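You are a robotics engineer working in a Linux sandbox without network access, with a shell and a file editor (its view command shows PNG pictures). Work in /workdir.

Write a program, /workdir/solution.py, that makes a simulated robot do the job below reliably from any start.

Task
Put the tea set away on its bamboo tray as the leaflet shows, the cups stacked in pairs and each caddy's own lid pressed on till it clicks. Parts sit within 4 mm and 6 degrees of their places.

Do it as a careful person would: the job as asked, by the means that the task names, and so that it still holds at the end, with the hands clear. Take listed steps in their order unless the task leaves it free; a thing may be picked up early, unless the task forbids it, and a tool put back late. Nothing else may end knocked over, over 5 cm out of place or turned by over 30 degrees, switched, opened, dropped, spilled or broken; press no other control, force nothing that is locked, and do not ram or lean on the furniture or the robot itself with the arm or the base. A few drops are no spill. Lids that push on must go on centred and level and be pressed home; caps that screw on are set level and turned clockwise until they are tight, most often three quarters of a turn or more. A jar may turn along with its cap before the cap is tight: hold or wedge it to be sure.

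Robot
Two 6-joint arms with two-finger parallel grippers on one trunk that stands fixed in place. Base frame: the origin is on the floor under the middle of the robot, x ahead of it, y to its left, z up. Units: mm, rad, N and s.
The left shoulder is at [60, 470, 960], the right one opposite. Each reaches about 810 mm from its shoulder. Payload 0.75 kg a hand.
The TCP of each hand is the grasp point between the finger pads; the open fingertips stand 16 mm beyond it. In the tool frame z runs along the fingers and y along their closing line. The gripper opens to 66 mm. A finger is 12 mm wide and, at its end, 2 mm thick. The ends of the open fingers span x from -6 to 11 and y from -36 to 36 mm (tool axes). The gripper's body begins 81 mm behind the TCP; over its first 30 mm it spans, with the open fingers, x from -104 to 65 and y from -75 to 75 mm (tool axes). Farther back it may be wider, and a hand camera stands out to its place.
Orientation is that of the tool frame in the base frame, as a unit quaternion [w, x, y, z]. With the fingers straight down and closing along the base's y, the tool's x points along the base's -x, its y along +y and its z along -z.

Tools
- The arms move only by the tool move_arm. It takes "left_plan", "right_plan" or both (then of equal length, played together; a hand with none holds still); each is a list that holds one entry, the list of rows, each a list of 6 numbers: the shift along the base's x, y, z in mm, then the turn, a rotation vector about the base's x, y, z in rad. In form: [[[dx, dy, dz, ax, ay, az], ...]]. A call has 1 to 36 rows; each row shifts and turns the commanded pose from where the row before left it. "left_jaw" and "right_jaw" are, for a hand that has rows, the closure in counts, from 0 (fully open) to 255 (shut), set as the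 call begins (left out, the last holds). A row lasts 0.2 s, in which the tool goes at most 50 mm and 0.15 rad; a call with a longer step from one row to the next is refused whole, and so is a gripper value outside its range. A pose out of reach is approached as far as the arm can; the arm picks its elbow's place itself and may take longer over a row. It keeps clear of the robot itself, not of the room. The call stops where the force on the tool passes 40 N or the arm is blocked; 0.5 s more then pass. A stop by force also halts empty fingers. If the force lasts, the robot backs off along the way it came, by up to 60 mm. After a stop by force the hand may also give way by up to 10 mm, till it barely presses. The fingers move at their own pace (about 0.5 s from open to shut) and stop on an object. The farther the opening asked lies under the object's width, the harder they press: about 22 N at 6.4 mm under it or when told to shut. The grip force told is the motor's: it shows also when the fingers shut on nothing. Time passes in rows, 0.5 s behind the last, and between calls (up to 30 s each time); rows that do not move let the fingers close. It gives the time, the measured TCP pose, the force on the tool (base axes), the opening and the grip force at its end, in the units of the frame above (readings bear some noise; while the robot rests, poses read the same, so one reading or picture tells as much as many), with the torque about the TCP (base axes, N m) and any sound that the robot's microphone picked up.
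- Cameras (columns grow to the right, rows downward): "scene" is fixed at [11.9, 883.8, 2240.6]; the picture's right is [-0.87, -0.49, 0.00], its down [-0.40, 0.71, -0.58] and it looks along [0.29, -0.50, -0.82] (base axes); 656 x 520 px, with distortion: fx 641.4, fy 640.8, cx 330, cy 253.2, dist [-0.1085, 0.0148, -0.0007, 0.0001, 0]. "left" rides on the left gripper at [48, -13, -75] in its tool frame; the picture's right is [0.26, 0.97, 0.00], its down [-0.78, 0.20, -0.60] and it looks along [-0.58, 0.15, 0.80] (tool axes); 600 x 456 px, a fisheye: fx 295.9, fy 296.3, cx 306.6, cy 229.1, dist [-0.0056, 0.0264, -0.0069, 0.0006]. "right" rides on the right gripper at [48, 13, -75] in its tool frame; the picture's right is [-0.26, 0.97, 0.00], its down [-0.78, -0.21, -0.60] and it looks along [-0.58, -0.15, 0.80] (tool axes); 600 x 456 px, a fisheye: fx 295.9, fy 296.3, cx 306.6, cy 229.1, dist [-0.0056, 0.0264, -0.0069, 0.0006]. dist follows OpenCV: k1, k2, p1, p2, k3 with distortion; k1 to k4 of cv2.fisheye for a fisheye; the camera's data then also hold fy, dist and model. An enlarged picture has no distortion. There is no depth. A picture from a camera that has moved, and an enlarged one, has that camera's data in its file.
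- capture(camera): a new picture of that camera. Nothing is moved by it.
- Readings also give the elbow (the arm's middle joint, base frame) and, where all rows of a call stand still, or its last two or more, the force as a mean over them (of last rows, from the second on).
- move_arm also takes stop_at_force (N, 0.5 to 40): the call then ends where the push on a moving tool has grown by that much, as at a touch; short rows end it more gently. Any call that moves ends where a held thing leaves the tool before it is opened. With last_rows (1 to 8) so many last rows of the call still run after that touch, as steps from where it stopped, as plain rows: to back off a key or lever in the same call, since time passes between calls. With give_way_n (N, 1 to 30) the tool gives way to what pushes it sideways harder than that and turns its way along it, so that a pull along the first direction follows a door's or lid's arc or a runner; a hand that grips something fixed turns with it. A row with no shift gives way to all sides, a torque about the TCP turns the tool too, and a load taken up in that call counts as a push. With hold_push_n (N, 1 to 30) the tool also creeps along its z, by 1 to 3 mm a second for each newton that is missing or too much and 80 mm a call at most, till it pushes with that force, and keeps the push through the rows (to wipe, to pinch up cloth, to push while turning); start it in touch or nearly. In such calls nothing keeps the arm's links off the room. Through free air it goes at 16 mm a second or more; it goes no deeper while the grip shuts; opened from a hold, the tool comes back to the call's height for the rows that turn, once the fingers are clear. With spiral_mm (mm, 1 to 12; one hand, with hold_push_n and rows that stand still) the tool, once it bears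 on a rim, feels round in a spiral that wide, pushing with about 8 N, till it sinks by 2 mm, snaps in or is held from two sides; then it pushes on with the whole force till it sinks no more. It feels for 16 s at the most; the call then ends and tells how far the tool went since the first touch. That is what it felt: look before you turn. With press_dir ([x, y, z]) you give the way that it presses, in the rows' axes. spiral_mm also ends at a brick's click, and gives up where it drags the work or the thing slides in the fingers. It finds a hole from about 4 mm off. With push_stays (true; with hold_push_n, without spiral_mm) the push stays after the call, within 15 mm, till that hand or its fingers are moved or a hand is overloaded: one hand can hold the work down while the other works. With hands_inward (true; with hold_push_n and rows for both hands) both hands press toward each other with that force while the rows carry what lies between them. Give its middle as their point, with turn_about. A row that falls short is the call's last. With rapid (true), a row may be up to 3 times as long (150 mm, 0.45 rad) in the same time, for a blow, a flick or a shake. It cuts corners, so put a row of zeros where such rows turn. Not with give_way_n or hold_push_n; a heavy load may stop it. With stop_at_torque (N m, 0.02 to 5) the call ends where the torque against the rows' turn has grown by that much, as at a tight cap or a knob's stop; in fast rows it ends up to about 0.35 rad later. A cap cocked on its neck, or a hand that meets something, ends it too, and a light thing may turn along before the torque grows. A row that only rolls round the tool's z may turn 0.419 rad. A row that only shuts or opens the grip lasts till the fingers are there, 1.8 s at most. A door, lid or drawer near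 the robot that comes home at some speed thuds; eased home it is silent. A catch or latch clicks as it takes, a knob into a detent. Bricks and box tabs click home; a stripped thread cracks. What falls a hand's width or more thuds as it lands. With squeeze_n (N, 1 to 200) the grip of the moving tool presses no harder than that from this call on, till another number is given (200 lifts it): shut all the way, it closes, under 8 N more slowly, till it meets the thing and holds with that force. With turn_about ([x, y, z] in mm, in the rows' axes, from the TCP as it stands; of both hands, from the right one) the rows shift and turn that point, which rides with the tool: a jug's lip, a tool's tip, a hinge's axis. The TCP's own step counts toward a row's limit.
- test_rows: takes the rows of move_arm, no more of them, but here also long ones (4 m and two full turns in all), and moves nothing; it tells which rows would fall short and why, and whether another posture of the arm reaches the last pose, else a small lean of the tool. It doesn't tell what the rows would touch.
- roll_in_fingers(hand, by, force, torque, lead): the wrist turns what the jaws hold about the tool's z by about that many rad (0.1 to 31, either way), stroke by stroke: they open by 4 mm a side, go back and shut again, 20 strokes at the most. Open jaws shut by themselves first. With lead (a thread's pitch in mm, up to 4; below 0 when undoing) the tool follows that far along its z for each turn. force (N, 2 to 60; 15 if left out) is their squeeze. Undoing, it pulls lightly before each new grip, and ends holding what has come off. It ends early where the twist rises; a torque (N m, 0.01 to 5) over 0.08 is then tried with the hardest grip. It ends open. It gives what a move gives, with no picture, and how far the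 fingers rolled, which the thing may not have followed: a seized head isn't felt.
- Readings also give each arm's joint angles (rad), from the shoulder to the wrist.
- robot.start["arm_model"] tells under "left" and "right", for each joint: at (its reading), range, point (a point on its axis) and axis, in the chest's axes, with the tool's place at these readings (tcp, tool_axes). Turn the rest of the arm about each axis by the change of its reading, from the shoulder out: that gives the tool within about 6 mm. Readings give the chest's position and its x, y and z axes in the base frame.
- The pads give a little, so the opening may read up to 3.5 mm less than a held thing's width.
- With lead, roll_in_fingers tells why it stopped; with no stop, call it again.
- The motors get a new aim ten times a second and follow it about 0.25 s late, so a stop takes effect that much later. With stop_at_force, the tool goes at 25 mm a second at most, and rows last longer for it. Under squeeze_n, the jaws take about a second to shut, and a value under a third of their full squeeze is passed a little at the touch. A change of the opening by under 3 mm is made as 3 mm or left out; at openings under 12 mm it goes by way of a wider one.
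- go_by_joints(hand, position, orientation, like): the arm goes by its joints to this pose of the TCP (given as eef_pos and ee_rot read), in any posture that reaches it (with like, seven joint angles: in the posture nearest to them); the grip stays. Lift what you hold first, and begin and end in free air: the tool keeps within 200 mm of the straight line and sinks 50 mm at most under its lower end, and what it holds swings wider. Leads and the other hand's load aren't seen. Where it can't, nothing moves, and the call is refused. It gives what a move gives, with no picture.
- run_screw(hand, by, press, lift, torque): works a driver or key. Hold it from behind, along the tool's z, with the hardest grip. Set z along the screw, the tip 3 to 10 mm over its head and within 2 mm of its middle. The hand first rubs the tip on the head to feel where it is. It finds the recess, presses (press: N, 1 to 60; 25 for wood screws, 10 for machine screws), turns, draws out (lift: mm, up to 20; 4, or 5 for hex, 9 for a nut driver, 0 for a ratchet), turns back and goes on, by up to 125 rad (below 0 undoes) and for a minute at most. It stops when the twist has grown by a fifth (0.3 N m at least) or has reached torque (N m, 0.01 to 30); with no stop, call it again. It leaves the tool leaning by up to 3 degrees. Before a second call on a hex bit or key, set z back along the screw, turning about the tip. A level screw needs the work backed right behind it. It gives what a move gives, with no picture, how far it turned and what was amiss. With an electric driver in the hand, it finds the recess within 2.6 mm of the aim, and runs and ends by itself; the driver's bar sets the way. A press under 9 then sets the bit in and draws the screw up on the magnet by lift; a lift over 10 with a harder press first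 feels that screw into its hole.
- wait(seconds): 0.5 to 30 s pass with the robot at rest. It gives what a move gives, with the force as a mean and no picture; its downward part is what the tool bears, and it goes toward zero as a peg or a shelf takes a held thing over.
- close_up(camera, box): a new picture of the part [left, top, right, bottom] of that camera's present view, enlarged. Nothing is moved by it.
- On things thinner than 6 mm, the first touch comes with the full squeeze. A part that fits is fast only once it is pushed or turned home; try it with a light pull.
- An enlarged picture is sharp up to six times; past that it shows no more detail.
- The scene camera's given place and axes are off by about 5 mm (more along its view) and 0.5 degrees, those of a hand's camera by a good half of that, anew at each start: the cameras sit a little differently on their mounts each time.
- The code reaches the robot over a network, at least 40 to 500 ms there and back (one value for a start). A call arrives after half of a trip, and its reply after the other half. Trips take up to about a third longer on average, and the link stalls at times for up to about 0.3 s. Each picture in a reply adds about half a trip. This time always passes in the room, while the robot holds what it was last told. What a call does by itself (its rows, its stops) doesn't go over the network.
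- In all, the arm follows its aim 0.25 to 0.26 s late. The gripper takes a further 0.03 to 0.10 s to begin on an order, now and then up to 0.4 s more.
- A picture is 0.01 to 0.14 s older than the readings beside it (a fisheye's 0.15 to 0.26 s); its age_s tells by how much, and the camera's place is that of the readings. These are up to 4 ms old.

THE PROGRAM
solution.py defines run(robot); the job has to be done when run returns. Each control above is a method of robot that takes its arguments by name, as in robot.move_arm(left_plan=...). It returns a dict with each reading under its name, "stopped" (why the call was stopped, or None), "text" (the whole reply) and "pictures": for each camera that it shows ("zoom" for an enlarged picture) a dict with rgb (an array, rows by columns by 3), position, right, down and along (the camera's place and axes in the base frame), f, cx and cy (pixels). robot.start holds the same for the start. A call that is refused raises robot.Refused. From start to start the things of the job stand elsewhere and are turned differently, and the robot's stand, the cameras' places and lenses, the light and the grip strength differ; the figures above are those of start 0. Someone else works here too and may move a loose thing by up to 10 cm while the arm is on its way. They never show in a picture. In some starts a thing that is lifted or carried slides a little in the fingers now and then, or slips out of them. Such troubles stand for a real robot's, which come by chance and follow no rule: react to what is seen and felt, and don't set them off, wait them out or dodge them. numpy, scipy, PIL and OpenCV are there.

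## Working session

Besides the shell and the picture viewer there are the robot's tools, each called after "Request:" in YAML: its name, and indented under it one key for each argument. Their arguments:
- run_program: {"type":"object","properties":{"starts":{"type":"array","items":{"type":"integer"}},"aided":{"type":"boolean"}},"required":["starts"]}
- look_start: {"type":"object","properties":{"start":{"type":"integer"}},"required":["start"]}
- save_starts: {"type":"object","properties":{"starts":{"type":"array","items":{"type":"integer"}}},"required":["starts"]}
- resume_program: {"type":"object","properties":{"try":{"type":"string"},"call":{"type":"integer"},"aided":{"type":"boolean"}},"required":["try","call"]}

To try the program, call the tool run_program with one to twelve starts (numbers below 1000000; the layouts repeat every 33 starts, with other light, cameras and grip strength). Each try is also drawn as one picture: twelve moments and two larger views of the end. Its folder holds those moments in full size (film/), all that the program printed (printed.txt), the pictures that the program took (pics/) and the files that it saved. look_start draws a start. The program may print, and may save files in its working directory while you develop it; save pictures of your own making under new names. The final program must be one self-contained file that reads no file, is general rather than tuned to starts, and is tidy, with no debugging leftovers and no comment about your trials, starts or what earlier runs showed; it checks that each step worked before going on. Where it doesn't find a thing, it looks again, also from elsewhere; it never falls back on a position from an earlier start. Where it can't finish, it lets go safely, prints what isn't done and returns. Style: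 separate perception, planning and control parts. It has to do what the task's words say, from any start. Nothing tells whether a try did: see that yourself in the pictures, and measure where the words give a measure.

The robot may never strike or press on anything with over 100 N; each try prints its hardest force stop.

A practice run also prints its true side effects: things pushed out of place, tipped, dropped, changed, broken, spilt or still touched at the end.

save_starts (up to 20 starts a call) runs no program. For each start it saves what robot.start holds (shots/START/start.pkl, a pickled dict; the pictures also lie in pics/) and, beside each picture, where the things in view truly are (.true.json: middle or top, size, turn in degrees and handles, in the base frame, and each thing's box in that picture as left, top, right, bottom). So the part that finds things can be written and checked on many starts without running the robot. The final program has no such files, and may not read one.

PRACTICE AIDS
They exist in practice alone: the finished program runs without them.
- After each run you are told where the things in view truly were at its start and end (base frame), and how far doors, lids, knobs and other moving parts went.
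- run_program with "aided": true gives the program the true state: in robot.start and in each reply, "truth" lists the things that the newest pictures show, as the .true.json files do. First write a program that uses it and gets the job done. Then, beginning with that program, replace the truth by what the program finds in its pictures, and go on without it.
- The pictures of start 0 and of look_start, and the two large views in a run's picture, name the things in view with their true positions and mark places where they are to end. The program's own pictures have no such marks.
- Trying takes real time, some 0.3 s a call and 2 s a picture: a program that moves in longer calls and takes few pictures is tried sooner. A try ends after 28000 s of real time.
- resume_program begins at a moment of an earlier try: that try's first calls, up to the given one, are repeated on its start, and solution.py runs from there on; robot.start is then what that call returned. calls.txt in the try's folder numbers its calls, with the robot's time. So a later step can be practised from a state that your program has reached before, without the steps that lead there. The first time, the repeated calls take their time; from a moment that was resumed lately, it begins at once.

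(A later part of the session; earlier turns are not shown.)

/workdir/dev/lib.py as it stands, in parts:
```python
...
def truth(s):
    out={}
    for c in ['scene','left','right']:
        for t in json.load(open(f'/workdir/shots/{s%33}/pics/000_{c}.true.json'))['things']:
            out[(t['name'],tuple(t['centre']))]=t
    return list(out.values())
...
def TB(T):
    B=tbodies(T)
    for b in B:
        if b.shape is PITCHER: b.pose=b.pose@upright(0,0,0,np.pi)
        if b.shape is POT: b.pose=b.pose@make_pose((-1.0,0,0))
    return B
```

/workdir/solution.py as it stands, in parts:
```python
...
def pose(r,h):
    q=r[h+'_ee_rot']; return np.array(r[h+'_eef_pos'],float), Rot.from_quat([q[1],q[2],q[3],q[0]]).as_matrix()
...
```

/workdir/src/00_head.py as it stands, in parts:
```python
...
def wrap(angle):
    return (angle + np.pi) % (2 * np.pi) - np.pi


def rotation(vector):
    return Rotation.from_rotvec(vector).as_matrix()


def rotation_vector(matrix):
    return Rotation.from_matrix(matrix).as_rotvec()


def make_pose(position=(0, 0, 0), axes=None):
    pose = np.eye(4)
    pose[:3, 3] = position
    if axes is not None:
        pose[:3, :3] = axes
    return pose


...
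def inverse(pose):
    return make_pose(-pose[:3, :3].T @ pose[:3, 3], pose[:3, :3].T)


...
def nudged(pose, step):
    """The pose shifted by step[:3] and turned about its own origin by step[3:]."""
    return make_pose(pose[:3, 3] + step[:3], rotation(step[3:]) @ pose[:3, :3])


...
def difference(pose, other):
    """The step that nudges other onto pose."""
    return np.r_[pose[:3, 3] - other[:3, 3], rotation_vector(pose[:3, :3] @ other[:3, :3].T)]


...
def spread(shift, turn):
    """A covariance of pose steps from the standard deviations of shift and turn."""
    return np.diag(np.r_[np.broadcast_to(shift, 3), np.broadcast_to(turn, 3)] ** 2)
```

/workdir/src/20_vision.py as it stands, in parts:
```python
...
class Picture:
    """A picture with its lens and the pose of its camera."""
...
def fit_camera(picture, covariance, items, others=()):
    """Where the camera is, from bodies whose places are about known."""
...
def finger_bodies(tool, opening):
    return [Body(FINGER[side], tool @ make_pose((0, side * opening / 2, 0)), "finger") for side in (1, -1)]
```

View /workdir/view/a.png

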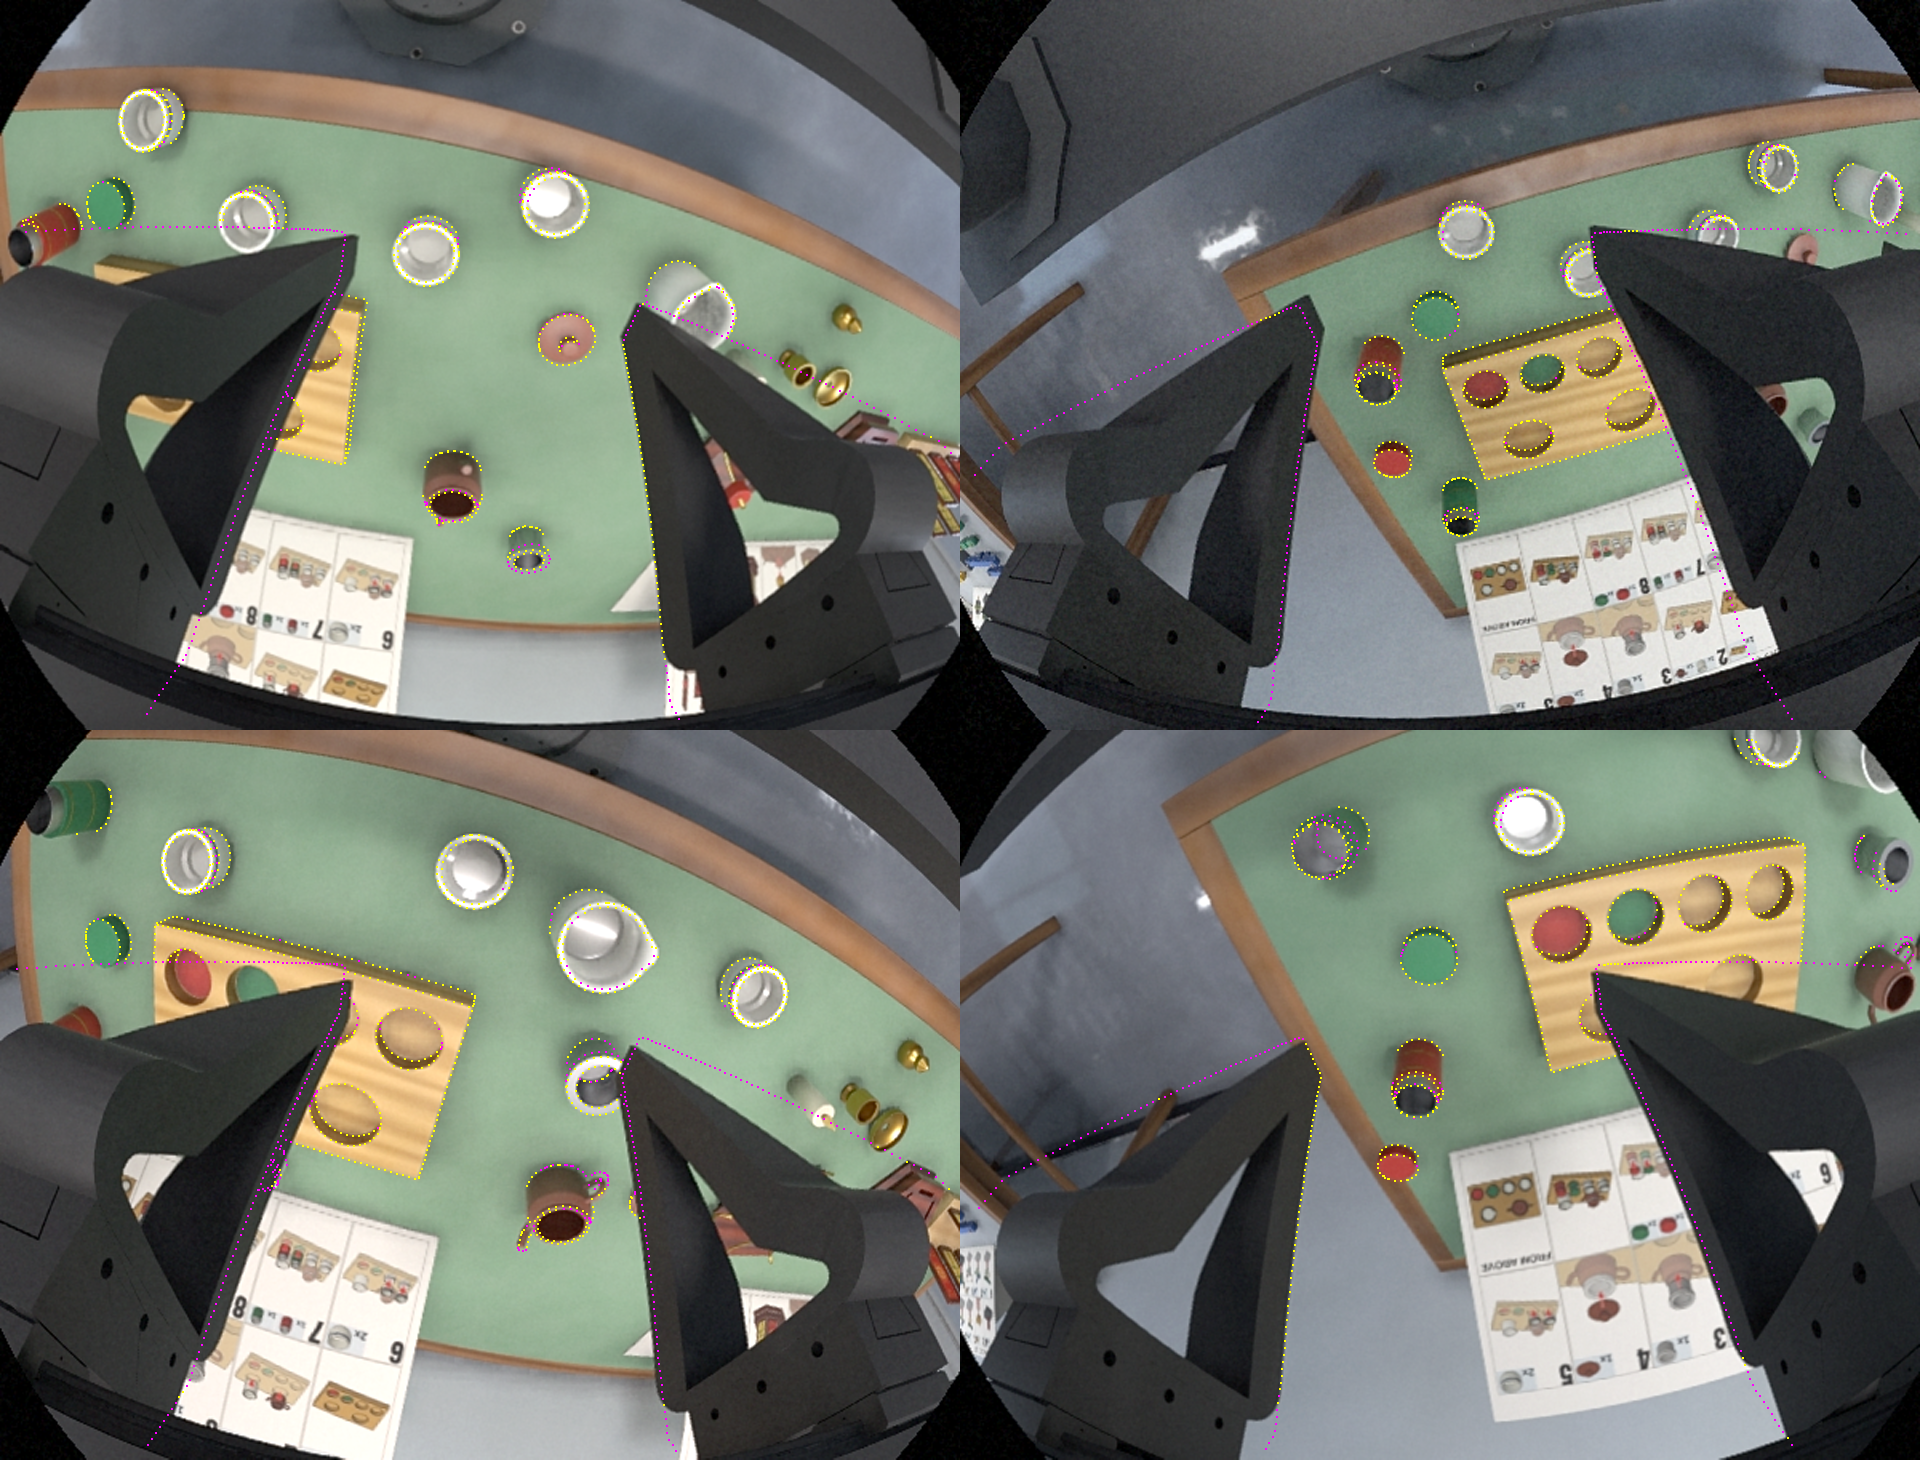

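```bash
cd /workdir; cat > src/30_kin.py <<'E'
# ---------------------------------------------------------------- planning
# Joints are counted the same way on both arms: waist, shoulder, elbow, forearm roll, wrist pitch, wrist roll.

HANDS = ("left", "right")
SHOULDER = {"left": np.array([60.0, 470.0, 960.0]), "right": np.array([60.0, -470.0, 960.0])}
UPPER_ARM, UPPER_ARM_BEND, FOREARM, WRIST = 305.9, 0.1965, 300.0, 199.7


def about_y(angle):
    c, s = np.cos(angle), np.sin(angle)
    return np.array([[c, 0, s], [0, 1, 0], [-s, 0, c]])


def about_z(angle):
    c, s = np.cos(angle), np.sin(angle)
    return np.array([[c, -s, 0], [s, c, 0], [0, 0, 1]])


def hand_axes(heading, lean):
    """Tool axes with a level closing line and the fingers leaning from straight down toward the heading."""
    return about_z(heading) @ about_y(np.pi - lean)


def arm_chain(hand, q):
    """The tool pose, and a point on each joint's axis with that axis."""
    waist = about_z(q[0])
    elbow = SHOULDER[hand] + UPPER_ARM * (waist @ about_y(q[1] + UPPER_ARM_BEND))[:, 2]
    forearm = waist @ about_y(q[1] + q[2]) @ about_z(q[3])
    wrist = elbow + FOREARM * forearm[:, 2]
    axes = forearm @ about_y(q[4]) @ about_z(q[5])
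    points = np.array([SHOULDER[hand], SHOULDER[hand], elbow, wrist, wrist, wrist])
    directions = np.array([UP, waist[:, 1], waist[:, 1], forearm[:, 2], forearm[:, 1], axes[:, 2]])
    return make_pose(wrist + WRIST * axes[:, 2], axes), points, directions


def tool_at(hand, q):
    return arm_chain(hand, q)[0]


def joint_motions(hand, q, point):
    """The pose step at a point on the tool for a unit turn of each joint: 6 by 6."""
    _, points, directions = arm_chain(hand, q)
    return np.c_[np.cross(directions, point - points), directions].T


def stretch(hand, tool):
    """Distance from the shoulder to the wrist."""
    return np.linalg.norm(tool[:3, 3] - WRIST * tool[:3, 2] - SHOULDER[hand])


def joints_for(hand, tool):
    """Joints, elbow up, that give the tool pose; out of reach they stretch toward it."""
    wrist = tool[:3, 3] - WRIST * tool[:3, 2] - SHOULDER[hand]
    span = min(np.linalg.norm(wrist), UPPER_ARM + FOREARM - 1e-3)
    at_shoulder = np.arccos(np.clip((UPPER_ARM ** 2 + span ** 2 - FOREARM ** 2) / (2 * UPPER_ARM * span), -1, 1))
    at_elbow = np.arccos(np.clip((span ** 2 - UPPER_ARM ** 2 - FOREARM ** 2) / (2 * UPPER_ARM * FOREARM), -1, 1))
    waist = np.arctan2(wrist[1], wrist[0])
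    shoulder = np.arctan2(np.hypot(*wrist[:2]), wrist[2]) - at_shoulder - UPPER_ARM_BEND
    elbow = at_elbow + UPPER_ARM_BEND
    rest = (about_z(waist) @ about_y(shoulder + elbow)).T @ tool[:3, :3]
    return np.array([waist, shoulder, elbow, np.arctan2(rest[1, 2], rest[0, 2]),
                     np.arccos(np.clip(rest[2, 2], -1, 1)), np.arctan2(rest[2, 1], -rest[2, 0])])


E
cat > dev/x1.py <<'E'
import pickle
LOG=[]
def tool_pose(r,h):
    q=r[h+'_ee_rot']; return make_pose(r[h+'_eef_pos'],Rotation.from_quat([*q[1:],q[0]]).as_matrix())
def run(robot):
    cmd={h:tool_pose(robot.start,h) for h in HANDS}
    rs=np.random.default_rng(int(robot.start['left_eef_pos'][0]*10))
    def goq(h,q,tag,still=2,pic=False):
        q0=joints_for(h,cmd[h]); T=tool_at(h,q); d=difference(T,cmd[h])
        n=int(max(1,np.ceil(np.linalg.norm(d[:3])/30),np.ceil(np.linalg.norm(d[3:])/0.1),np.ceil(np.abs(q-q0).max()/.1)))
        P=[cmd[h]]+[tool_at(h,q0+(q-q0)*(i+1)/n) for i in range(n)]
        rows=[difference(b,a).tolist() for a,b in zip(P[:-1],P[1:])]+[[0]*6]*still
        while rows:
            r=robot.move_arm(**{h+'_plan':[rows[:36]]}); rows=rows[36:]
        cmd[h]=T
        LOG.append((tag,h,q,{k:v for k,v in r.items() if k not in('pictures','truth','text')},robot.capture(camera=h)['pictures'][h] if pic else None))
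        if r['stopped']: print(r['stopped'])
    park=lambda h: np.array([(-1 if h=='left' else 1)*1.2,-0.7,2.2,0,1.6,0])
    for h in HANDS:
        o='left' if h=='right' else 'right'
        goq(o,park(o),'park')
        sg=1 if h=='left' else -1
        k=0
        while k<22:
            p=np.array([rs.uniform(280,580),sg*rs.uniform(-120,300),rs.uniform(890,960)])
            v=p-SHOULDER[h]; lean=rs.uniform(0,38)*DEG
            hd=np.arctan2(v[1],v[0])+rs.uniform(-1,1)*(90 if k%3==0 else 35)*DEG
            T=make_pose(p,hand_axes(hd,lean))
            if stretch(h,T)>598: continue
            if p[0]>480 and lean>25*DEG and abs(hd)<.5: continue
            q=joints_for(h,T); k+=1
            goq(h,q,'pose',pic=True)
            if k%6==0:
                for j in range(14):
                    q=q+rs.normal(size=6)*[.006,.006,.008,.02,.015,.02]
                    goq(h,q,'step',pic=j%5==4)
    pickle.dump(LOG,open('log.pkl','wb'))
E
cat src/*.py dev/x1.py > solution.py; python3 -c "
exec(open('dev/lib.py').read())
for t,c,r in pickle.load(open('runs/005_start4/log.pkl','rb'))[-5:]:
  for h in HANDS: print(joints_for(h,tool_pose(r,h))*1000,np.array(r[h+'_joint angles'])*1000)
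print(tool_at('left',np.array([-1.2,-0.7,2.2,0,1.6,0])))
"
```

```text
[-666.17  298.78 1549.85  -17.02 1304.4    29.97] [ 665.  300.    0. 1546.   17. 1307.  -33.]
[ 907.51  287.75 1275.22    0.46 1594.23  903.51] [ 908.  290.    0. 1272.    0. 1597.  902.]
[-754.65  566.52 1202.45  -30.88  862.74   33.  ] [ 754.  569.    0. 1199.   31.  866.  -33.]
[ 907.51  287.75 1275.22    0.46 1594.23  903.51] [ 908.  290.    0. 1272.    0. 1597.  902.]
[-747.38  995.53  582.3   -33.2  1046.77   36.09] [ 747. 1000.    0.  574.   33. 1052.  -37.]
[ 907.51  287.75 1275.56    0.46 1593.9   903.51] [ 908.  290.    0. 1272.    0. 1597.  902.]
[-638.37  367.52 1452.15  -22.19 1338.53   67.36] [ 639.  368.    0. 1452.   21. 1339.  -68.]
[ 907.51  287.75 1275.56    0.46 1593.9   903.51] [ 908.  290.    0. 1272.    0. 1597.  902.]
[-638.19  365.49 1454.63  -22.19 1338.08   67.55] [ 639.  367.    0. 1452.   21. 1339.  -68.]
[ 661.34  501.44 1284.15 -227.6   979.4   578.29] [ 661.  503.    0. 1283. -227.  981.  576.]
[[  -0.36    0.93    0.02  117.96]
 [   0.93    0.36   -0.04  320.91]
 [  -0.04    0.     -1.   1049.63]
 [   0.      0.      0.      1.  ]]
```

Request:
run_program:
  starts: [0,1,4]
  aided: true

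```text
start 0: the program ran to its end; ended at 277 s after 186 calls; force stops 0; side effects: none; picture: runs/007_start0/film.png
truly, at the start (base frame, mm): bamboo tea tray middle [537.0, -55.0, 753.0], turned -91.0 degrees; small clay pot middle [628.0, 179.0, 765.0], turned 174.0 degrees; steel infuser middle [723.0, 286.0, 759.0], turned -41.0 degrees; clay pot lid middle [454.0, 241.0, 753.0], turned -105.0 degrees; small pitcher middle [389.0, 321.0, 771.0], turned 7.0 degrees; tasting cup middle [397.0, -21.0, 756.0], turned 31.0 degrees; tasting cup middle [343.0, 193.0, 756.0], turned -154.0 degrees; tasting cup middle [399.0, 114.0, 756.0], turned 155.0 degrees; tasting cup middle [328.0, -117.0, 756.0], turned -112.0 degrees; green caddy middle [649.0, -225.0, 771.0], turned 101.0 degrees; red caddy middle [431.0, -238.0, 771.0], turned 178.0 degrees; green caddy lid middle [404.0, -171.0, 748.0], turned 20.0 degrees; red caddy lid middle [565.0, -282.0, 748.0], turned -151.0 degrees; battery candle middle [438.0, 415.0, 775.0], turned -90.0 degrees; candle cup middle [423.0, 485.0, 757.0], turned -90.0 degrees
truly, at the end (base frame, mm): bamboo tea tray middle [537.0, -55.0, 753.0], turned -91.0 degrees; small clay pot middle [628.0, 179.0, 765.0], turned 174.0 degrees; steel infuser middle [723.0, 286.0, 759.0], turned -41.0 degrees; clay pot lid middle [454.0, 241.0, 753.0], turned -105.0 degrees; small pitcher middle [389.0, 321.0, 771.0], turned 7.0 degrees; tasting cup middle [397.0, -21.0, 756.0], turned 31.0 degrees; tasting cup middle [343.0, 193.0, 756.0], turned -154.0 degrees; tasting cup middle [399.0, 114.0, 756.0], turned 155.0 degrees; tasting cup middle [328.0, -117.0, 756.0], turned -112.0 degrees; green caddy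 middle [649.0, -225.0, 771.0], turned 101.0 degrees; red caddy middle [431.0, -238.0, 771.0], turned 178.0 degrees; green caddy lid middle [404.0, -171.0, 748.0], turned 20.0 degrees; red caddy lid middle [565.0, -282.0, 748.0], turned -151.0 degrees; leaflet middle [850.0, -54.0, 873.0], turned -89.0 degrees; gourd finial middle [358.0, 525.0, 759.0], turned -90.0 degrees; battery candle middle [438.0, 415.0, 775.0], turned -90.0 degrees

start 1: the program ran to its end; ended at 333 s after 186 calls; force stops 0; side effects: none; picture: runs/007_start1/film.png
truly, at the start (base frame, mm): bamboo tea tray middle [493.0, -55.0, 753.0], turned -90.0 degrees; small clay pot middle [564.0, 199.0, 765.0], turned -28.0 degrees; steel infuser middle [433.0, 174.0, 759.0], turned -12.0 degrees; clay pot lid middle [546.0, 293.0, 753.0], turned 9.0 degrees; small pitcher middle [337.0, 130.0, 771.0], turned -76.0 degrees; tasting cup middle [329.0, 260.0, 756.0], turned 90.0 degrees; tasting cup middle [359.0, -152.0, 756.0], turned -11.0 degrees; tasting cup middle [621.0, -76.0, 756.0], turned 154.0 degrees; tasting cup middle [323.0, 46.0, 756.0], turned 115.0 degrees; green caddy middle [329.0, -284.0, 771.0], turned 147.0 degrees; red caddy middle [542.0, -297.0, 771.0], turned -26.0 degrees; green caddy lid middle [444.0, -253.0, 748.0], turned 77.0 degrees; red caddy lid middle [665.0, -368.0, 748.0], turned -12.0 degrees; battery candle middle [388.0, 365.0, 775.0], turned -90.0 degrees; candle cup middle [373.0, 435.0, 757.0], turned -90.0 degrees
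truly, at the end (base frame, mm): bamboo tea tray middle [493.0, -55.0, 753.0], turned -90.0 degrees; small clay pot middle [564.0, 199.0, 765.0], turned -28.0 degrees; steel infuser middle [433.0, 174.0, 759.0], turned -12.0 degrees; clay pot lid middle [546.0, 293.0, 753.0], turned 9.0 degrees; small pitcher middle [337.0, 130.0, 771.0], turned -76.0 degrees; tasting cup middle [329.0, 260.0, 756.0], turned 90.0 degrees; tasting cup middle [359.0, -152.0, 756.0], turned -11.0 degrees; tasting cup middle [621.0, -76.0, 756.0], turned 154.0 degrees; tasting cup middle [323.0, 46.0, 756.0], turned 115.0 degrees; green caddy middle [329.0, -284.0, 771.0], turned 147.0 degrees; red caddy middle [542.0, -297.0, 771.0], turned -26.0 degrees; green caddy lid middle [444.0, -253.0, 748.0], turned 77.0 degrees; red caddy lid middle [665.0, -368.0, 748.0], turned -12.0 degrees; leaflet middle [765.0, -98.0, 873.0], turned -90.0 degrees; gourd finial middle [308.0, 475.0, 759.0], turned -90.0 degrees; battery candle middle [388.0, 365.0, 775.0], turned -90.0 degrees

start 4: the program ran to its end; ended at 321 s after 186 calls; force stops 0; side effects: none; picture: runs/007_start4/film.png
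truly, at the start (base frame, mm): bamboo tea tray middle [531.0, 19.0, 753.0], turned 81.0 degrees; small clay pot middle [657.0, 278.0, 765.0], turned -122.0 degrees; steel infuser middle [475.0, 203.0, 759.0], turned -14.0 degrees; clay pot lid middle [512.0, 284.0, 753.0], turned 117.0 degrees; small pitcher middle [376.0, 243.0, 771.0], turned -7.0 degrees; tasting cup middle [346.0, 93.0, 756.0], turned -178.0 degrees; tasting cup middle [343.0, 11.0, 756.0], turned 2.0 degrees; tasting cup middle [377.0, -71.0, 756.0], turned 101.0 degrees; tasting cup middle [351.0, -271.0, 756.0], turned 16.0 degrees; green caddy middle [308.0, -113.0, 771.0], turned 0.0 degrees; red caddy middle [576.0, -177.0, 771.0], turned 92.0 degrees; green caddy lid middle [562.0, -291.0, 748.0], turned -165.0 degrees; red caddy lid middle [427.0, -254.0, 748.0], turned 137.0 degrees; battery candle middle [388.0, 415.0, 775.0], turned -90.0 degrees; candle cup middle [373.0, 485.0, 757.0], turned -90.0 degrees
truly, at the end (base frame, mm): bamboo tea tray middle [531.0, 19.0, 753.0], turned 81.0 degrees; small clay pot middle [657.0, 278.0, 765.0], turned -122.0 degrees; steel infuser middle [475.0, 203.0, 759.0], turned -14.0 degrees; clay pot lid middle [512.0, 284.0, 753.0], turned 117.0 degrees; small pitcher middle [376.0, 243.0, 771.0], turned -7.0 degrees; tasting cup middle [346.0, 93.0, 756.0], turned -178.0 degrees; tasting cup middle [343.0, 11.0, 756.0], turned 2.0 degrees; tasting cup middle [377.0, -71.0, 756.0], turned 101.0 degrees; tasting cup middle [351.0, -271.0, 756.0], turned 16.0 degrees; green caddy middle [308.0, -113.0, 771.0], turned 0.0 degrees; red caddy middle [576.0, -177.0, 771.0], turned 92.0 degrees; green caddy lid middle [562.0, -291.0, 748.0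], turned -165.0 degrees; red caddy lid middle [427.0, -254.0, 748.0], turned 137.0 degrees; battery candle middle [388.0, 415.0, 775.0], turned -90.0 degrees; leaflet middle [777.0, -36.0, 873.0], turned -90.0 degrees
```

```bash
cd /workdir; cat > dev/t3.py <<'E'
exec(open('/workdir/dev/lib.py').read())
from scipy.optimize import least_squares
D=[]
for s in (0,1,4):
    for tag,h,q,r,p in pickle.load(open(f'runs/007_start{s}/log.pkl','rb')):
        j=np.array(r[h+'_joint angles'])[[0,1,3,4,5,6]]; sg=-1 if h=='left' else 1
        D.append((h,j*[sg,1,1,sg,1,sg],tool_pose(r,h),q,tag,s))
def res(x):
    global UPPER_ARM,UPPER_ARM_BEND,FOREARM,WRIST
    UPPER_ARM,UPPER_ARM_BEND,FOREARM,WRIST=x[:4]
    return np.concatenate([difference(tool_at(h,j)@make_pose((x[4],x[5],0)),T)*[1,1,1,300,300,300] for h,j,T,*_ in D[::2]])
o=least_squares(res,[305.9,.1965,300,199.7,0,0]); print(o.x*1000,o.fun.reshape(-1,6).std(0),o.fun.reshape(-1,6).mean(0))
UPPER_ARM,UPPER_ARM_BEND,FOREARM,WRIST=305.9,.1965,300,199.7
prev=None
for h,j,T,q,tag,s in D[:60]:
    m=joints_for(h,T)
    if prev is not None: print(tag,h[0],'dcmd',((q-prev[0])*1000).round().astype(int),'dm',((m-prev[1])*1000).round().astype(int),'err',((m-q)*1000).round(1))
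    prev=(q,m)
E
python3 dev/t3.py | head -45
```

```text
[305790.75    196.04 299979.26 199682.75   -129.37     -9.94] [0.28 0.3  0.35 0.36 0.34 0.39] [ 0.02  0.    0.   -0.02  0.12  0.03]
pose l dcmd [-1656  1099  -623    64  -621  -308] dm [-1624  1081  -601    30  -631  -276] err [  7.5 -12.2   0.3 -16.5   7.7  13. ]
pose l dcmd [-548   23 -141 -184  119  874] dm [-546   39 -151 -183  136  875] err [  9.2   4.6  -9.5 -15.6  23.8  13.8]
pose l dcmd [  166   157  -106   372  -225 -1181] dm [  158   142   -74   380  -252 -1184] err [  1.9 -10.4  22.2  -6.9  -3.9  11.1]
pose l dcmd [ -19 -373  457 -428  144 1533] dm [ -13 -342  421 -434  172 1529] err [  8.4  20.6 -14.3 -12.6  24.3   7.6]
pose l dcmd [ 284  262 -422  124  133 -600] dm [ 284  239 -405  113  120 -590] err [  9.1  -2.1   2.4 -23.2  11.3  18.3]
pose l dcmd [ 325 -430  760 -701 -540  955] dm [ 324 -410  737 -670 -507  929] err [  8.1  17.1 -21.2   7.5  44.6  -8.4]
step l dcmd [  9   8   2 -12  12  23] dm [ 3 -1  7 -4  0 14] err [  1.8   8.4 -16.3  15.   32.9 -17.3]
step l dcmd [-4  1 -3 22  1 18] dm [ 2  0  1  6  0 31] err [  8.4   7.6 -11.9  -1.   31.7  -4.7]
step l dcmd [ -1   6  -9 -41  -3  -6] dm [  0   0   0 -35   0  -3] err [ 9.8  1.8 -3.5  5.5 34.4 -2.2]
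step l dcmd [  2  -3  19  13 -15  -2] dm [  0   0   9   2 -10   0] err [  7.8   5.4 -13.1  -5.7  39.5   0.5]
step l dcmd [ -5   2  -1 -24  14  29] dm [-3 -1  1 -3  7 13] err [  9.5   2.2 -11.4  15.4  32.8 -14.7]
step l dcmd [ -8   0   3 -29  -6  24] dm [ -7   1   0 -41  -2  35] err [ 11.    2.7 -14.3   3.9  37.2  -4.4]
step l dcmd [-13  -3  -4 -16  12  39] dm [-14  -1   1 -21   7  41] err [ 9.9  5.3 -8.7 -0.7 32.2 -3.2]
step l dcmd [ 5 -4 -3 48 -7  3] dm [ 0 -1  1 55 -6 -5] err [  5.4   8.7  -4.9   6.6  32.7 -10.7]
step l dcmd [  3   6  -9  24  -4 -22] dm [ 3 -1 -3 13  1 -8] err [ 5.5  2.   1.4 -4.6 37.8  3.2]
step l dcmd [-10  -3  -4   5  -8 -26] dm [ -1   0  -3  -1  -6 -15] err [ 13.9   5.2   2.7 -11.2  40.   14.3]
step l dcmd [ 2  1 -2 -2 -8 11] dm [ 0  0 -6  3 -7  6] err [11.3  4.7 -0.7 -6.2 40.1  9.4]
step l dcmd [-9 -6  4 -8  6 11] dm [-8  0  0 -7  0  6] err [12.1 10.4 -4.6 -4.5 33.3  4.3]
step l dcmd [ -2  -9  -5  10  -1 -11] dm [ -3  -2   0   8  -3 -10] err [10.5 17.  -0.2 -6.3 31.2  4.6]
step l dcmd [ 10   0  -4 -30  -6 -42] dm [  5   0  -6 -27  -1 -39] err [ 5.3 17.  -2.3 -3.8 36.1  7. ]
pose l dcmd [ -944   805 -1288  1418   740 -2727] dm [ -950   785 -1275  1421   699 -2724] err [-1.1 -3.  11.3 -0.6 -5.1  9.6]
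pose l dcmd [ 446 -572 1104  191 -729   37] dm [ 444 -554 1097  194 -725   23] err [-2.6 14.8  3.5  3.1 -1.2 -4.6]
pose l dcmd [ -166   316  -707 -1068   426  2079] dm [ -155   305  -716 -1086   449  2095] err [  7.6   3.9  -5.6 -15.2  21.9  10.9]
pose l dcmd [  132  -591   845   795  -456 -1593] dm [  127  -589   845   781  -472 -1566] err [  2.    6.5  -6.  -29.2   5.7  38.3]
pose l dcmd [ 158  550 -825 -714  466 1388] dm [ 157  544 -817 -697  476 1354] err [  1.4   1.    1.9 -12.   15.5   4.7]
pose l dcmd [ 144 -296  398  299 -132 -858] dm [ 148 -275  382  287 -135 -839] err [  5.8  22.4 -14.3 -24.7  12.4  24. ]
step l dcmd [-11  -7  -4 -41  -7 -23] dm [ -8  -5   2 -33  -9 -27] err [  8.7  24.6  -8.7 -17.1  10.9  19.9]
step l dcmd [ -1   0  -9  13  11 -10] dm [ -5  -7  -1  20   3 -22] err [  4.8  17.8  -0.2 -10.2   3.1   7.5]
step l dcmd [ -1 -10  -5 -24  -4  -8] dm [  0  -8   0 -22  -1  -1] err [ 6.6 19.9  5.  -8.8  6.3 14.6]
step l dcmd [  6   3 -17 -11  -3 -49] dm [  2  -2 -10 -17  -6 -39] err [  2.5  14.6  12.1 -14.9   2.4  25. ]
step l dcmd [  2  12 -13 -18  17   7] dm [  1   0 -14 -14  14  -6] err [  2.    2.3  11.3 -11.8  -0.1  11.8]
step l dcmd [ -8  -5  -2  10 -10 -34] dm [ -2   0  -5   2  -4 -31] err [  8.1   7.6   8.3 -19.7   5.4  15. ]
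step l dcmd [  1   5  -1   3   8 -14] dm [ -1  -1   1   7  -3 -12] err [  6.8   1.8  10.9 -16.1  -5.   17.5]
step l dcmd [-1 -3 13 14 24  3] dm [ -5   0   0  21  30 -11] err [ 2.8  4.1 -2.3 -9.   1.8  3.1]
step l dcmd [ -3  -3  -6   7 -25 -67] dm [ -2   1  -1   4 -28 -56] err [  3.7   7.9   3.3 -11.   -1.1  14.1]
step l dcmd [-7 -1 11 22 14  9] dm [-4 -1  3 14 14  5] err [  7.4   7.8  -4.7 -18.6  -0.4  10.2]
step l dcmd [ 4  5  7  7  0 -5] dm [ 0  0 11 13 -2 -3] err [  3.2   3.1  -1.3 -12.2  -2.5  12.8]
step l dcmd [  3  -1  -8 -25 -14 -25] dm [  2   0   1 -17 -11 -33] err [ 3.1  3.7  7.8 -4.3 -0.1  4.6]
step l dcmd [  3   2  15 -16  -8  30] dm [  0   1   1 -14  -2  28] err [ 0.3  2.7 -6.6 -2.4  5.9  2.8]
step l dcmd [  4 -15   3 -15   3  20] dm [  4  -2   3 -22   0  24] err [ 0.  15.4 -6.4 -9.4  2.2  6.3]
pose l dcmd [ -77   29  168 -216  124 1787] dm [ -70   17  147 -216  157 1784] err [  6.6   3.4 -27.3 -10.   35.1   3.4]
pose l dcmd [-351  -96  -43  114  119 -702] dm [-347  -78  -24  104  103 -687] err [ 10.4  21.9  -7.6 -19.5  19.4  17.8]
pose l dcmd [  61   20  130 -106 -608 -301] dm [  55   -2  128 -115 -609 -287] err [  4.4   0.2  -9.5 -28.4  19.2  31.6]
pose l dcmd [ 267  399 -631   41  172  -71] dm [ 273  397 -606   29  156  -63] err [ 10.8  -1.7  15.4 -40.4   2.8  39.8]
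```

```bash
cd /workdir; sed -i 's/305.9, 0.1965, 300.0, 199.7/305.8, 0.196, 300.0, 199.7/' src/30_kin.py; cat > dev/t3.py <<'E'
exec(open('/workdir/dev/lib.py').read())
from scipy.optimize import least_squares
for s in (0,1,4):
  L=pickle.load(open(f'runs/007_start{s}/log.pkl','rb'))
  for H in HANDS:
    D=[(q,tool_pose(r,h),tag) for tag,h,q,r,p in L if h==H and tag!='park']
    C=[tool_at(H,q) for q,_,_ in D]; M=np.array([joints_for(H,T) for _,T,_ in D])
    def errs(x):
        Q=np.array([joints_for(H,make_pose(c[:3,3]+x[:3],c[:3,:3]@rotation(x[3:6]))) for c in C])
        return wrap(M-Q),Q
    dm=np.diff(M,axis=0); S=np.sign(dm)*(np.abs(dm)>.003)
    def res(x):
        e,Q=errs(x); return ((e[1:]+S*x[6:12]-x[12:18])*np.abs(S)).ravel()*1000
    o=least_squares(lambda x:np.r_[res(x),x[12:18]*300],np.zeros(18),loss='soft_l1',f_scale=2)
    x=o.x; r=res(x).reshape(-1,6)
    d=pickle.load(open(f'shots/{s}/start.pkl','rb'))
    print(s,H,'off',x[:3],x[3:6]*1000,'exp',rotation_vector(tool_pose(d,H)[:3,:3].T@hand_axes(0,0))*1000,'\n   dead',x[6:12]*1000,'bias',x[12:]*1000,'rms',np.sqrt((r**2).sum(0)/np.abs(S).sum(0)))
    if s==0 and H=='left':
        e,Q=errs(x)
        for i in range(1,36): print(D[i][2],((Q[i]-Q[i-1])*1000).round().astype(int),(dm[i-1]*1000).round().astype(int),(e[i]*1000).round(1))
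E
python3 dev/t3.py
```

```text
0 left off [-0.65 -1.28  7.9 ] [ 14.8  -10.55   1.74] exp [ 10. -10.  -4.] 
   dead [ 1.17 11.61  7.05  2.54  3.09  3.75] bias [ 2.54 21.11  3.59  0.89  1.79  0.  ] rms [2.13 4.39 4.38 5.1  3.86 6.11]
pose [-545   35 -160 -190  140  875] [-546   39 -151 -183  136  875] [ 4.1 10.8  6.2  4.3  2.3  0.8]
pose [  161   146   -84   381  -252 -1182] [  158   142   -74   380  -252 -1183] [ 1.1  7.2 16.2  3.8  2.  -0.4]
pose [ -14 -362  433 -436  180 1533] [ -13 -342  421 -434  172 1529] [ 2.9 26.7  3.9  5.7 -6.  -5.1]
pose [ 282  258 -412  123  117 -601] [ 284  240 -405  113  120 -590] [ 4.9  8.6 10.9 -4.  -2.7  5.8]
pose [ 326 -431  758 -686 -523  944] [ 324 -411  737 -670 -507  928] [  2.1  29.  -10.3  12.1  13.5  -9.6]
step [  9   8   2 -11  12  22] [ 3 -1  7 -4  0 14] [ -4.2  20.4  -5.5  18.9   1.7 -17.5]
step [-4  1 -4 22  2 18] [ 2  0  1  6  0 31] [ 2.4 19.4 -0.5  2.9 -0.3 -5. ]
step [ -1   6  -8 -41  -4  -6] [  0   0   0 -35   0  -3] [ 3.9 13.6  7.4  8.8  3.5 -1.8]
step [  2  -4  19  13 -15  -2] [  0   0   9   2 -10   0] [ 1.7 17.7 -2.5 -2.4  8.2  0.6]
step [ -5   2  -1 -23  14  27] [-3 -1  1 -3  7 13] [  3.6  14.2  -0.7  17.6   1.5 -13.2]
step [ -8   0   3 -28  -6  23] [ -7   1   0 -41  -2  35] [ 5.2 14.7 -3.5  4.8  6.  -1.7]
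step [-13  -3  -5 -15  12  38] [-14  -1   1 -21   7  41] [ 4.2 16.8  2.7 -0.9  0.7  1. ]
step [ 5 -4 -4 47 -5  4] [ 0 -1  1 55 -6 -5] [-0.4 20.1  7.3  7.  -0.  -7.5]
step [  3   6  -9  23  -4 -20] [ 3 -1 -3 13  1 -8] [-0.4 13.4 13.5 -3.1  5.   5.2]
step [-10  -3  -4   5  -9 -25] [ -1   0  -3  -1  -6 -15] [ 8.  16.6 14.7 -8.9  7.6 15.5]
step [ 2  1 -2 -1 -7 11] [ 0  0 -6  3 -7  6] [ 5.4 16.  11.4 -4.3  7.5 10.9]
step [-9 -6  4 -8  7 10] [-8  0  0 -7  0  6] [ 6.2 21.5  7.7 -3.1  0.6  6.3]
step [ -2  -9  -5  10  -1 -10] [ -3  -2   0   8  -3 -10] [ 4.6 27.9 12.5 -4.3 -1.6  6.1]
step [ 10   0  -3 -31  -7 -41] [  5   0  -6 -27  -1 -39] [-0.6 28.2  9.4 -1.1  4.8  7.9]
pose [ -953   800 -1268  1428   701 -2723] [ -950   786 -1275  1421   699 -2723] [ 2.3 14.   1.9 -8.   3.2  8. ]
pose [ 448 -576 1101  180 -726   46] [ 444 -554 1097  194 -725   23] [ -1.6  35.5  -1.7   6.4   4.2 -14.7]
pose [ -160   333  -730 -1083   456  2079] [ -155   306  -716 -1086   450  2094] [ 3.2  7.7 12.1  3.9 -1.8  0.4]
pose [  129  -606   861   794  -480 -1578] [  127  -589   845   781  -472 -1565] [ 0.7 24.7 -3.3 -9.3  6.5 13. ]
pose [ 161  561 -835 -714  485 1375] [ 157  545 -817 -696  476 1354] [-2.9  8.  14.3  8.2 -2.5 -7.9]
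pose [ 141 -305  409  304 -148 -856] [ 148 -275  382  287 -135 -839] [  3.8  38.5 -12.7  -9.1  10.1   9.2]
step [-11  -7  -4 -40  -8 -25] [ -8  -5   2 -33  -9 -27] [ 6.9 40.4 -7.3 -2.5  9.   6.5]
step [ -1   0  -9  13  11 -10] [ -5  -7  -1  20   3 -22] [ 3.1 33.5  1.4  4.2  1.3 -5.8]
step [ -2 -10  -5 -23  -5  -9] [  0  -8   0 -22  -1  -1] [ 5.  35.2  6.8  5.2  4.7  2. ]
step [  5   3 -17 -10  -3 -50] [  2  -2 -10 -17  -6 -39] [ 1.4 29.9 13.4 -2.3  1.7 13.7]
step [  2  12 -13 -17  17   7] [  1   0 -14 -14  14  -6] [ 0.9 17.7 12.3  0.6 -0.8  1.1]
step [ -8  -5  -2  10 -10 -34] [ -2   0  -5   2  -4 -31] [ 7.2 22.9  9.4 -7.9  5.2  4.6]
step [  0   5  -1   3   7 -15] [ -1  -1   1   7  -3 -12] [ 6.  17.3 11.7 -4.7 -5.1  7.5]
step [-1 -3 13 14 24  3] [ -5   0   0  21  30 -11] [ 1.9 20.  -1.5  2.5  1.3 -7. ]
step [ -3  -3  -6   8 -26 -68] [ -2   1  -1   4 -28 -56] [ 3.3 23.6  3.8 -0.9 -0.6  4.9]
step [-7 -1 11 22 14  9] [-4 -1  3 14 14  5] [ 6.8 23.8 -4.2 -8.  -0.2  0.4]
0 right off [-1.98 -0.17  9.5 ] [-17.51  -7.51  -2.45] exp [-14.  -6.   4.] 
   dead [ 1.44 12.4   5.44  2.45  2.19  3.5 ] bias [-2.39 24.81  6.48 -0.46 -3.41  0.  ] rms [1.9  3.37 4.84 3.67 4.49 4.87]
1 left off [-0.25 -0.99  9.66] [ 18.91 -11.4   -0.27] exp [ 14. -10.  -4.] 
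   dead [2.07 8.49 3.77 1.66 2.36 2.57] bias [ 0.78 18.06  2.32  1.52  2.89  0.  ] rms [2.2  4.68 5.13 2.99 4.35 3.89]
1 right off [-1.6   0.74  7.35] [-12.24 -15.16  -1.85] exp [ -6. -12.   6.] 
   dead [1.14 9.44 4.35 2.15 2.69 1.65] bias [-2.64 23.77 -0.07 -1.38  1.75 -0.  ] rms [2.58 5.49 4.75 2.92 3.7  4.26]
4 left off [ 0.27 -0.27 11.27] [ 15.69 -13.47   1.79] exp [ 12. -10.  -6.] 
   dead [ 1.25 10.61  4.87  1.98  3.13  1.91] bias [ 1.28 21.4   9.87 -3.21 -4.15 -0.  ] rms [2.51 4.04 5.59 5.26 4.31 6.22]
4 right off [-2.62  1.24  7.82] [-17.2  -11.33  -2.69] exp [-12. -10.   6.] 
   dead [ 1.32 10.81  5.28  2.71  2.49  1.7 ] bias [-4.21 20.3   1.58 -1.49  1.12  0.  ] rms [1.9  4.23 3.94 5.   3.18 5.55]
```

```bash
cd /workdir; cat > dev/t4.py <<'E'
exec(open('/workdir/dev/lib.py').read())
R={}
for s in (0,1,4):
  L=pickle.load(open(f'runs/007_start{s}/log.pkl','rb'))
  B=TB(truth(s)); R[s]=[]
  for it in range(2):
    acc={id(b):[np.linalg.inv(spread((.4,.4,.05),(1e-4,1e-4,.006))),np.zeros(6)] for b in B}
    out=[]; last={}
    for tag,h,q,r,p in L:
        if p is None: continue
        pic=Picture(p); told=pic.pose; tool=tool_pose(r,h)
        if it: 
            pic.pose=R[s][len(out)]['cam']
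        elif h in last: pic.pose=told@last[h]
        cov=spread((.4,.4,.05),(1e-4,1e-4,.006)) if not it else spread((.15,.15,.05),(1e-4,1e-4,.002))
        items=[(b,Fit(b.pose,cov)) for b in B]
        F=finger_bodies(pic.pose@inverse(told)@tool,66)
        cam=fit_camera(pic,spread(5,2.5*DEG) if not it else spread(2,.5*DEG),items,F)
        if cam.support>.6 and cam.count>200: last[h]=inverse(told)@cam.pose
        if cam.support>.6:
          for b,f in items:
            W=np.linalg.inv(f.covariance); W0=np.linalg.inv(cov)
            acc[id(b)][0]+=W-W0; acc[id(b)][1]+=W@difference(f.pose,b.pose)
        out.append(dict(tag=tag,h=h,tool=tool,told=told,cam=cam.pose,cov=cam.covariance,sup=cam.support,n=cam.count,cmd=q,r=r))
    R[s]=out
    for b in B:
        st=np.linalg.solve(*acc[id(b)]); b.pose=nudged(b.pose,st)
  print(s,np.array([o['sup'] for o in out]))
  R[s,'B']=[(b.name,b.pose) for b in B]
pickle.dump(R,open('dev/cal007.pkl','wb'))
E
time python3 dev/t4.py; cat > dev/t5.py <<'E'
exec(open('/workdir/dev/lib.py').read())
from scipy.optimize import least_squares
R=pickle.load(open('dev/cal007.pkl','rb'))
def torques(h,q):
    T,P,A=arm_chain(h,q)
    m=[(0.8,(P[1]+P[2])/2+(P[2]-P[1])*.2,2),(0.32+.41,P[2]*.45+P[3]*.55,3),(0.75,T[:3,3]-110*T[:3,2]-15*T[:3,0],6)]
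    return np.array([sum(A[j]@np.cross(c-P[j],[0,0,-9.81*k])/1000 for k,c,last in m if j<last) for j in range(6)])
for s in (0,1,4):
  for H in HANDS:
    D=[o for o in R[s] if o['h']==H and o['sup']>.6 and o['n']>150]
    Q=[joints_for(H,o['tool']) for o in D]; TQ=[torques(H,q) for q in Q]
    for model in ('off','off+sag','sag+sgn'):
      def res(x,w=True):
        out=[]
        for o,q,tq in zip(D,Q,TQ):
            dq=x[:6].copy()
            if model!='off': dq+=x[12:18]*tq
            if model=='sag+sgn': dq+=x[18:24]*np.tanh(tq/.05)
            T=tool_at(H,q+dq)@inverse(tool_at(H,q))@o['tool']
            c=T@inverse(o['tool'])@o['told']@make_pose(x[6:9],rotation(x[9:12]))
            e=difference(c,o['cam'])
            out.append(np.linalg.solve(np.linalg.cholesky(o['cov']+spread(.4,.002)),e) if w else e)
        return np.concatenate(out)
      o=least_squares(lambda x:np.r_[res(x),x[:6]/.05,x[6:9]/2.5,x[9:12]/.006,x[12:18]/.05,x[18:]/.02],np.zeros(24),loss='soft_l1')
      x=o.x; e=res(x,False).reshape(-1,6)
      print(s,H,model,len(D),'rms',e[:,:3].std(0),e[:,3:].std(0)/DEG)
      if model!='off': print('    off',x[:6]*1000,'mount',x[6:9],x[9:12]/DEG,'sag',x[12:18]*1000,'sgn',x[18:]*1000)
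E
python3 dev/t5.py
```

```text
0 [0.78 0.88 0.77 0.86 0.85 0.82 0.84 0.83 0.87 0.85 0.89 0.9  0.86 0.87 0.91 0.9  0.84 0.85 0.89 0.86 0.83 0.82 0.83 0.83 0.87 0.81 0.85 0.82 0.88 0.81 0.81 0.86 0.84
 0.76 0.75 0.77 0.81 0.87 0.84 0.7  0.87 0.81 0.79 0.79 0.83 0.84 0.8  0.79 0.85 0.78 0.8  0.81 0.84 0.83 0.83 0.84]
1 [0.78 0.91 0.9  0.81 0.88 0.79 0.8  0.83 0.84 0.83 0.84 0.81 0.87 0.82 0.8  0.82 0.81 0.89 0.86 0.78 0.81 0.84 0.84 0.85 0.87 0.81 0.89 0.82 0.86 0.81 0.79 0.72 0.85
 0.82 0.8  0.78 0.84 0.84 0.79 0.78 0.83 0.79 0.81 0.81 0.82 0.79 0.76 0.77 0.82 0.84 0.85 0.85 0.8  0.86 0.82 0.85]
4 [0.89 0.81 0.93 0.87 0.85 0.78 0.86 0.83 0.83 0.92 0.93 0.89 0.87 0.8  0.81 0.79 0.87 0.82 0.82 0.85 0.83 0.76 0.79 0.78 0.91 0.76 0.84 0.92 0.84 0.97 0.86 0.87 0.85
 0.86 0.86 0.88 0.81 0.87 0.89 0.84 0.85 0.87 0.9  0.89 0.84 0.84 0.87 0.91 0.87 0.88 0.87 0.88 0.91 0.89 0.86 0.84]
0 left off 28 rms [1.2  2.02 0.93] [0.18 0.2  0.18]
0 left off+sag 28 rms [1.18 2.07 0.76] [0.17 0.19 0.1 ]
    off [ 29.58  21.06 -23.97 -44.85  61.73  36.  ] mount [-0.15  1.8  -6.88] [ 0.3  -0.23 -0.11] sag [ -0.    -1.08   0.65 -24.17  -6.71  16.89] sgn [0. 0. 0. 0. 0. 0.]
0 left sag+sgn 28 rms [1.13 2.07 0.75] [0.18 0.19 0.1 ]
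    off [ 29.65  18.08 -21.03 -44.84  47.32  36.43] mount [-0.22  1.74 -6.82] [ 0.32 -0.22 -0.1 ] sag [  0.    -1.07   0.67 -15.19  -9.68   2.9 ] sgn [ 0.    2.75 -3.14 -1.59 15.3  11.17]
0 right off 28 rms [1.41 1.05 1.17] [0.13 0.15 0.1 ]
0 right off+sag 28 rms [1.27 1.   1.23] [0.13 0.16 0.1 ]
    off [-25.79  -9.37 -15.31  81.59  -9.28  47.48] mount [-0.59  1.   -6.25] [-0.65  0.3   0.3 ] sag [ -0.    -0.93   8.97   9.86 -12.37  -6.7 ] sgn [0. 0. 0. 0. 0. 0.]
0 right sag+sgn 28 rms [1.22 0.98 1.22] [0.14 0.17 0.1 ]
    off [-26.24  -9.63 -14.11  81.98  -5.86  47.26] mount [-0.48  0.48 -6.02] [-0.57  0.3   0.3 ] sag [ 0.   -0.86  9.33 28.71 -8.28  0.06] sgn [-0.   -1.52 -2.19 -3.75 -4.84  0.12]
1 left off 28 rms [0.85 1.6  1.41] [0.13 0.16 0.12]
1 left off+sag 28 rms [1.   1.55 1.16] [0.14 0.13 0.14]
    off [ 22.7  -20.64  33.34 -76.78  -7.5  -32.53] mount [ 0.37 -3.93 -7.84] [0.   0.06 0.02] sag [-0.    1.07 -9.45  9.17  1.59 -4.46] sgn [0. 0. 0. 0. 0. 0.]
1 left sag+sgn 28 rms [1.01 1.54 1.16] [0.15 0.13 0.14]
    off [ 22.6  -17.46  28.54 -76.93  -7.95 -32.79] mount [ 0.41 -3.85 -7.94] [0.   0.07 0.02] sag [-0.    1.02 -9.2  12.74 -1.28 -1.53] sgn [-0.   -2.66  4.05 -0.94  0.9  -5.  ]
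1 right off 28 rms [0.62 1.84 1.3 ] [0.17 0.12 0.06]
1 right off+sag 28 rms [0.42 1.75 0.84] [0.17 0.12 0.05]
    off [ 35.91 -37.06  25.53 -54.9  -49.57  93.14] mount [-0.19 -4.55 -0.91] [-0.24 -0.3  -0.13] sag [-0.    2.04 -0.75  1.9  -2.36 -0.17] sgn [0. 0. 0. 0. 0. 0.]
1 right sag+sgn 28 rms [0.43 1.71 0.86] [0.17 0.12 0.05]
    off [ 35.88 -32.64  22.72 -55.11 -49.79  93.04] mount [-0.21 -4.57 -0.88] [-0.23 -0.3  -0.14] sag [ 0.    2.03 -0.86  9.6  -5.5  -0.4 ] sgn [-0.   -4.48  3.36 -1.89  0.81 -1.26]
4 left off 28 rms [0.98 0.62 0.71] [0.09 0.16 0.05]
4 left off+sag 28 rms [0.96 0.61 0.72] [0.1  0.16 0.05]
    off [ -5.44   7.67  -1.89  20.54  21.84 -28.62] mount [ 0.11  0.21 -2.27] [0.11 0.16 0.06] sag [-0.    0.04 -3.03  0.15  3.88  4.45] sgn [0. 0. 0. 0. 0. 0.]
4 left sag+sgn 28 rms [0.96 0.61 0.72] [0.1  0.16 0.05]
    off [ -5.5    6.64  -2.3   20.54  22.63 -28.53] mount [ 0.15  0.18 -2.26] [0.11 0.17 0.06] sag [ 0.    0.03 -2.83 -2.07  4.53  0.82] sgn [-0.    1.05 -0.37  0.39 -0.95  2.62]
4 right off 28 rms [0.53 0.35 0.47] [0.11 0.11 0.07]
4 right off+sag 28 rms [0.51 0.34 0.47] [0.11 0.11 0.07]
    off [ 1.48 -4.48  9.13 -3.57 -4.54 -3.08] mount [ 1.43  1.11 -4.05] [-0.27 -0.28 -0.22] sag [  0.     0.52  -1.86   0.43   1.79 -10.47] sgn [0. 0. 0. 0. 0. 0.]
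4 right sag+sgn 28 rms [0.51 0.34 0.47] [0.11 0.11 0.07]
    off [ 1.49 -3.69  8.26 -3.48 -5.03 -3.03] mount [ 1.43  1.21 -4.08] [-0.28 -0.28 -0.22] sag [-0.    0.51 -1.94 -1.19  0.77 -1.35] sgn [ 0.   -0.59  1.31  0.43  0.65 -4.46]
real	1m33.339s
user	2m28.547s
sys	0m5.802s
```

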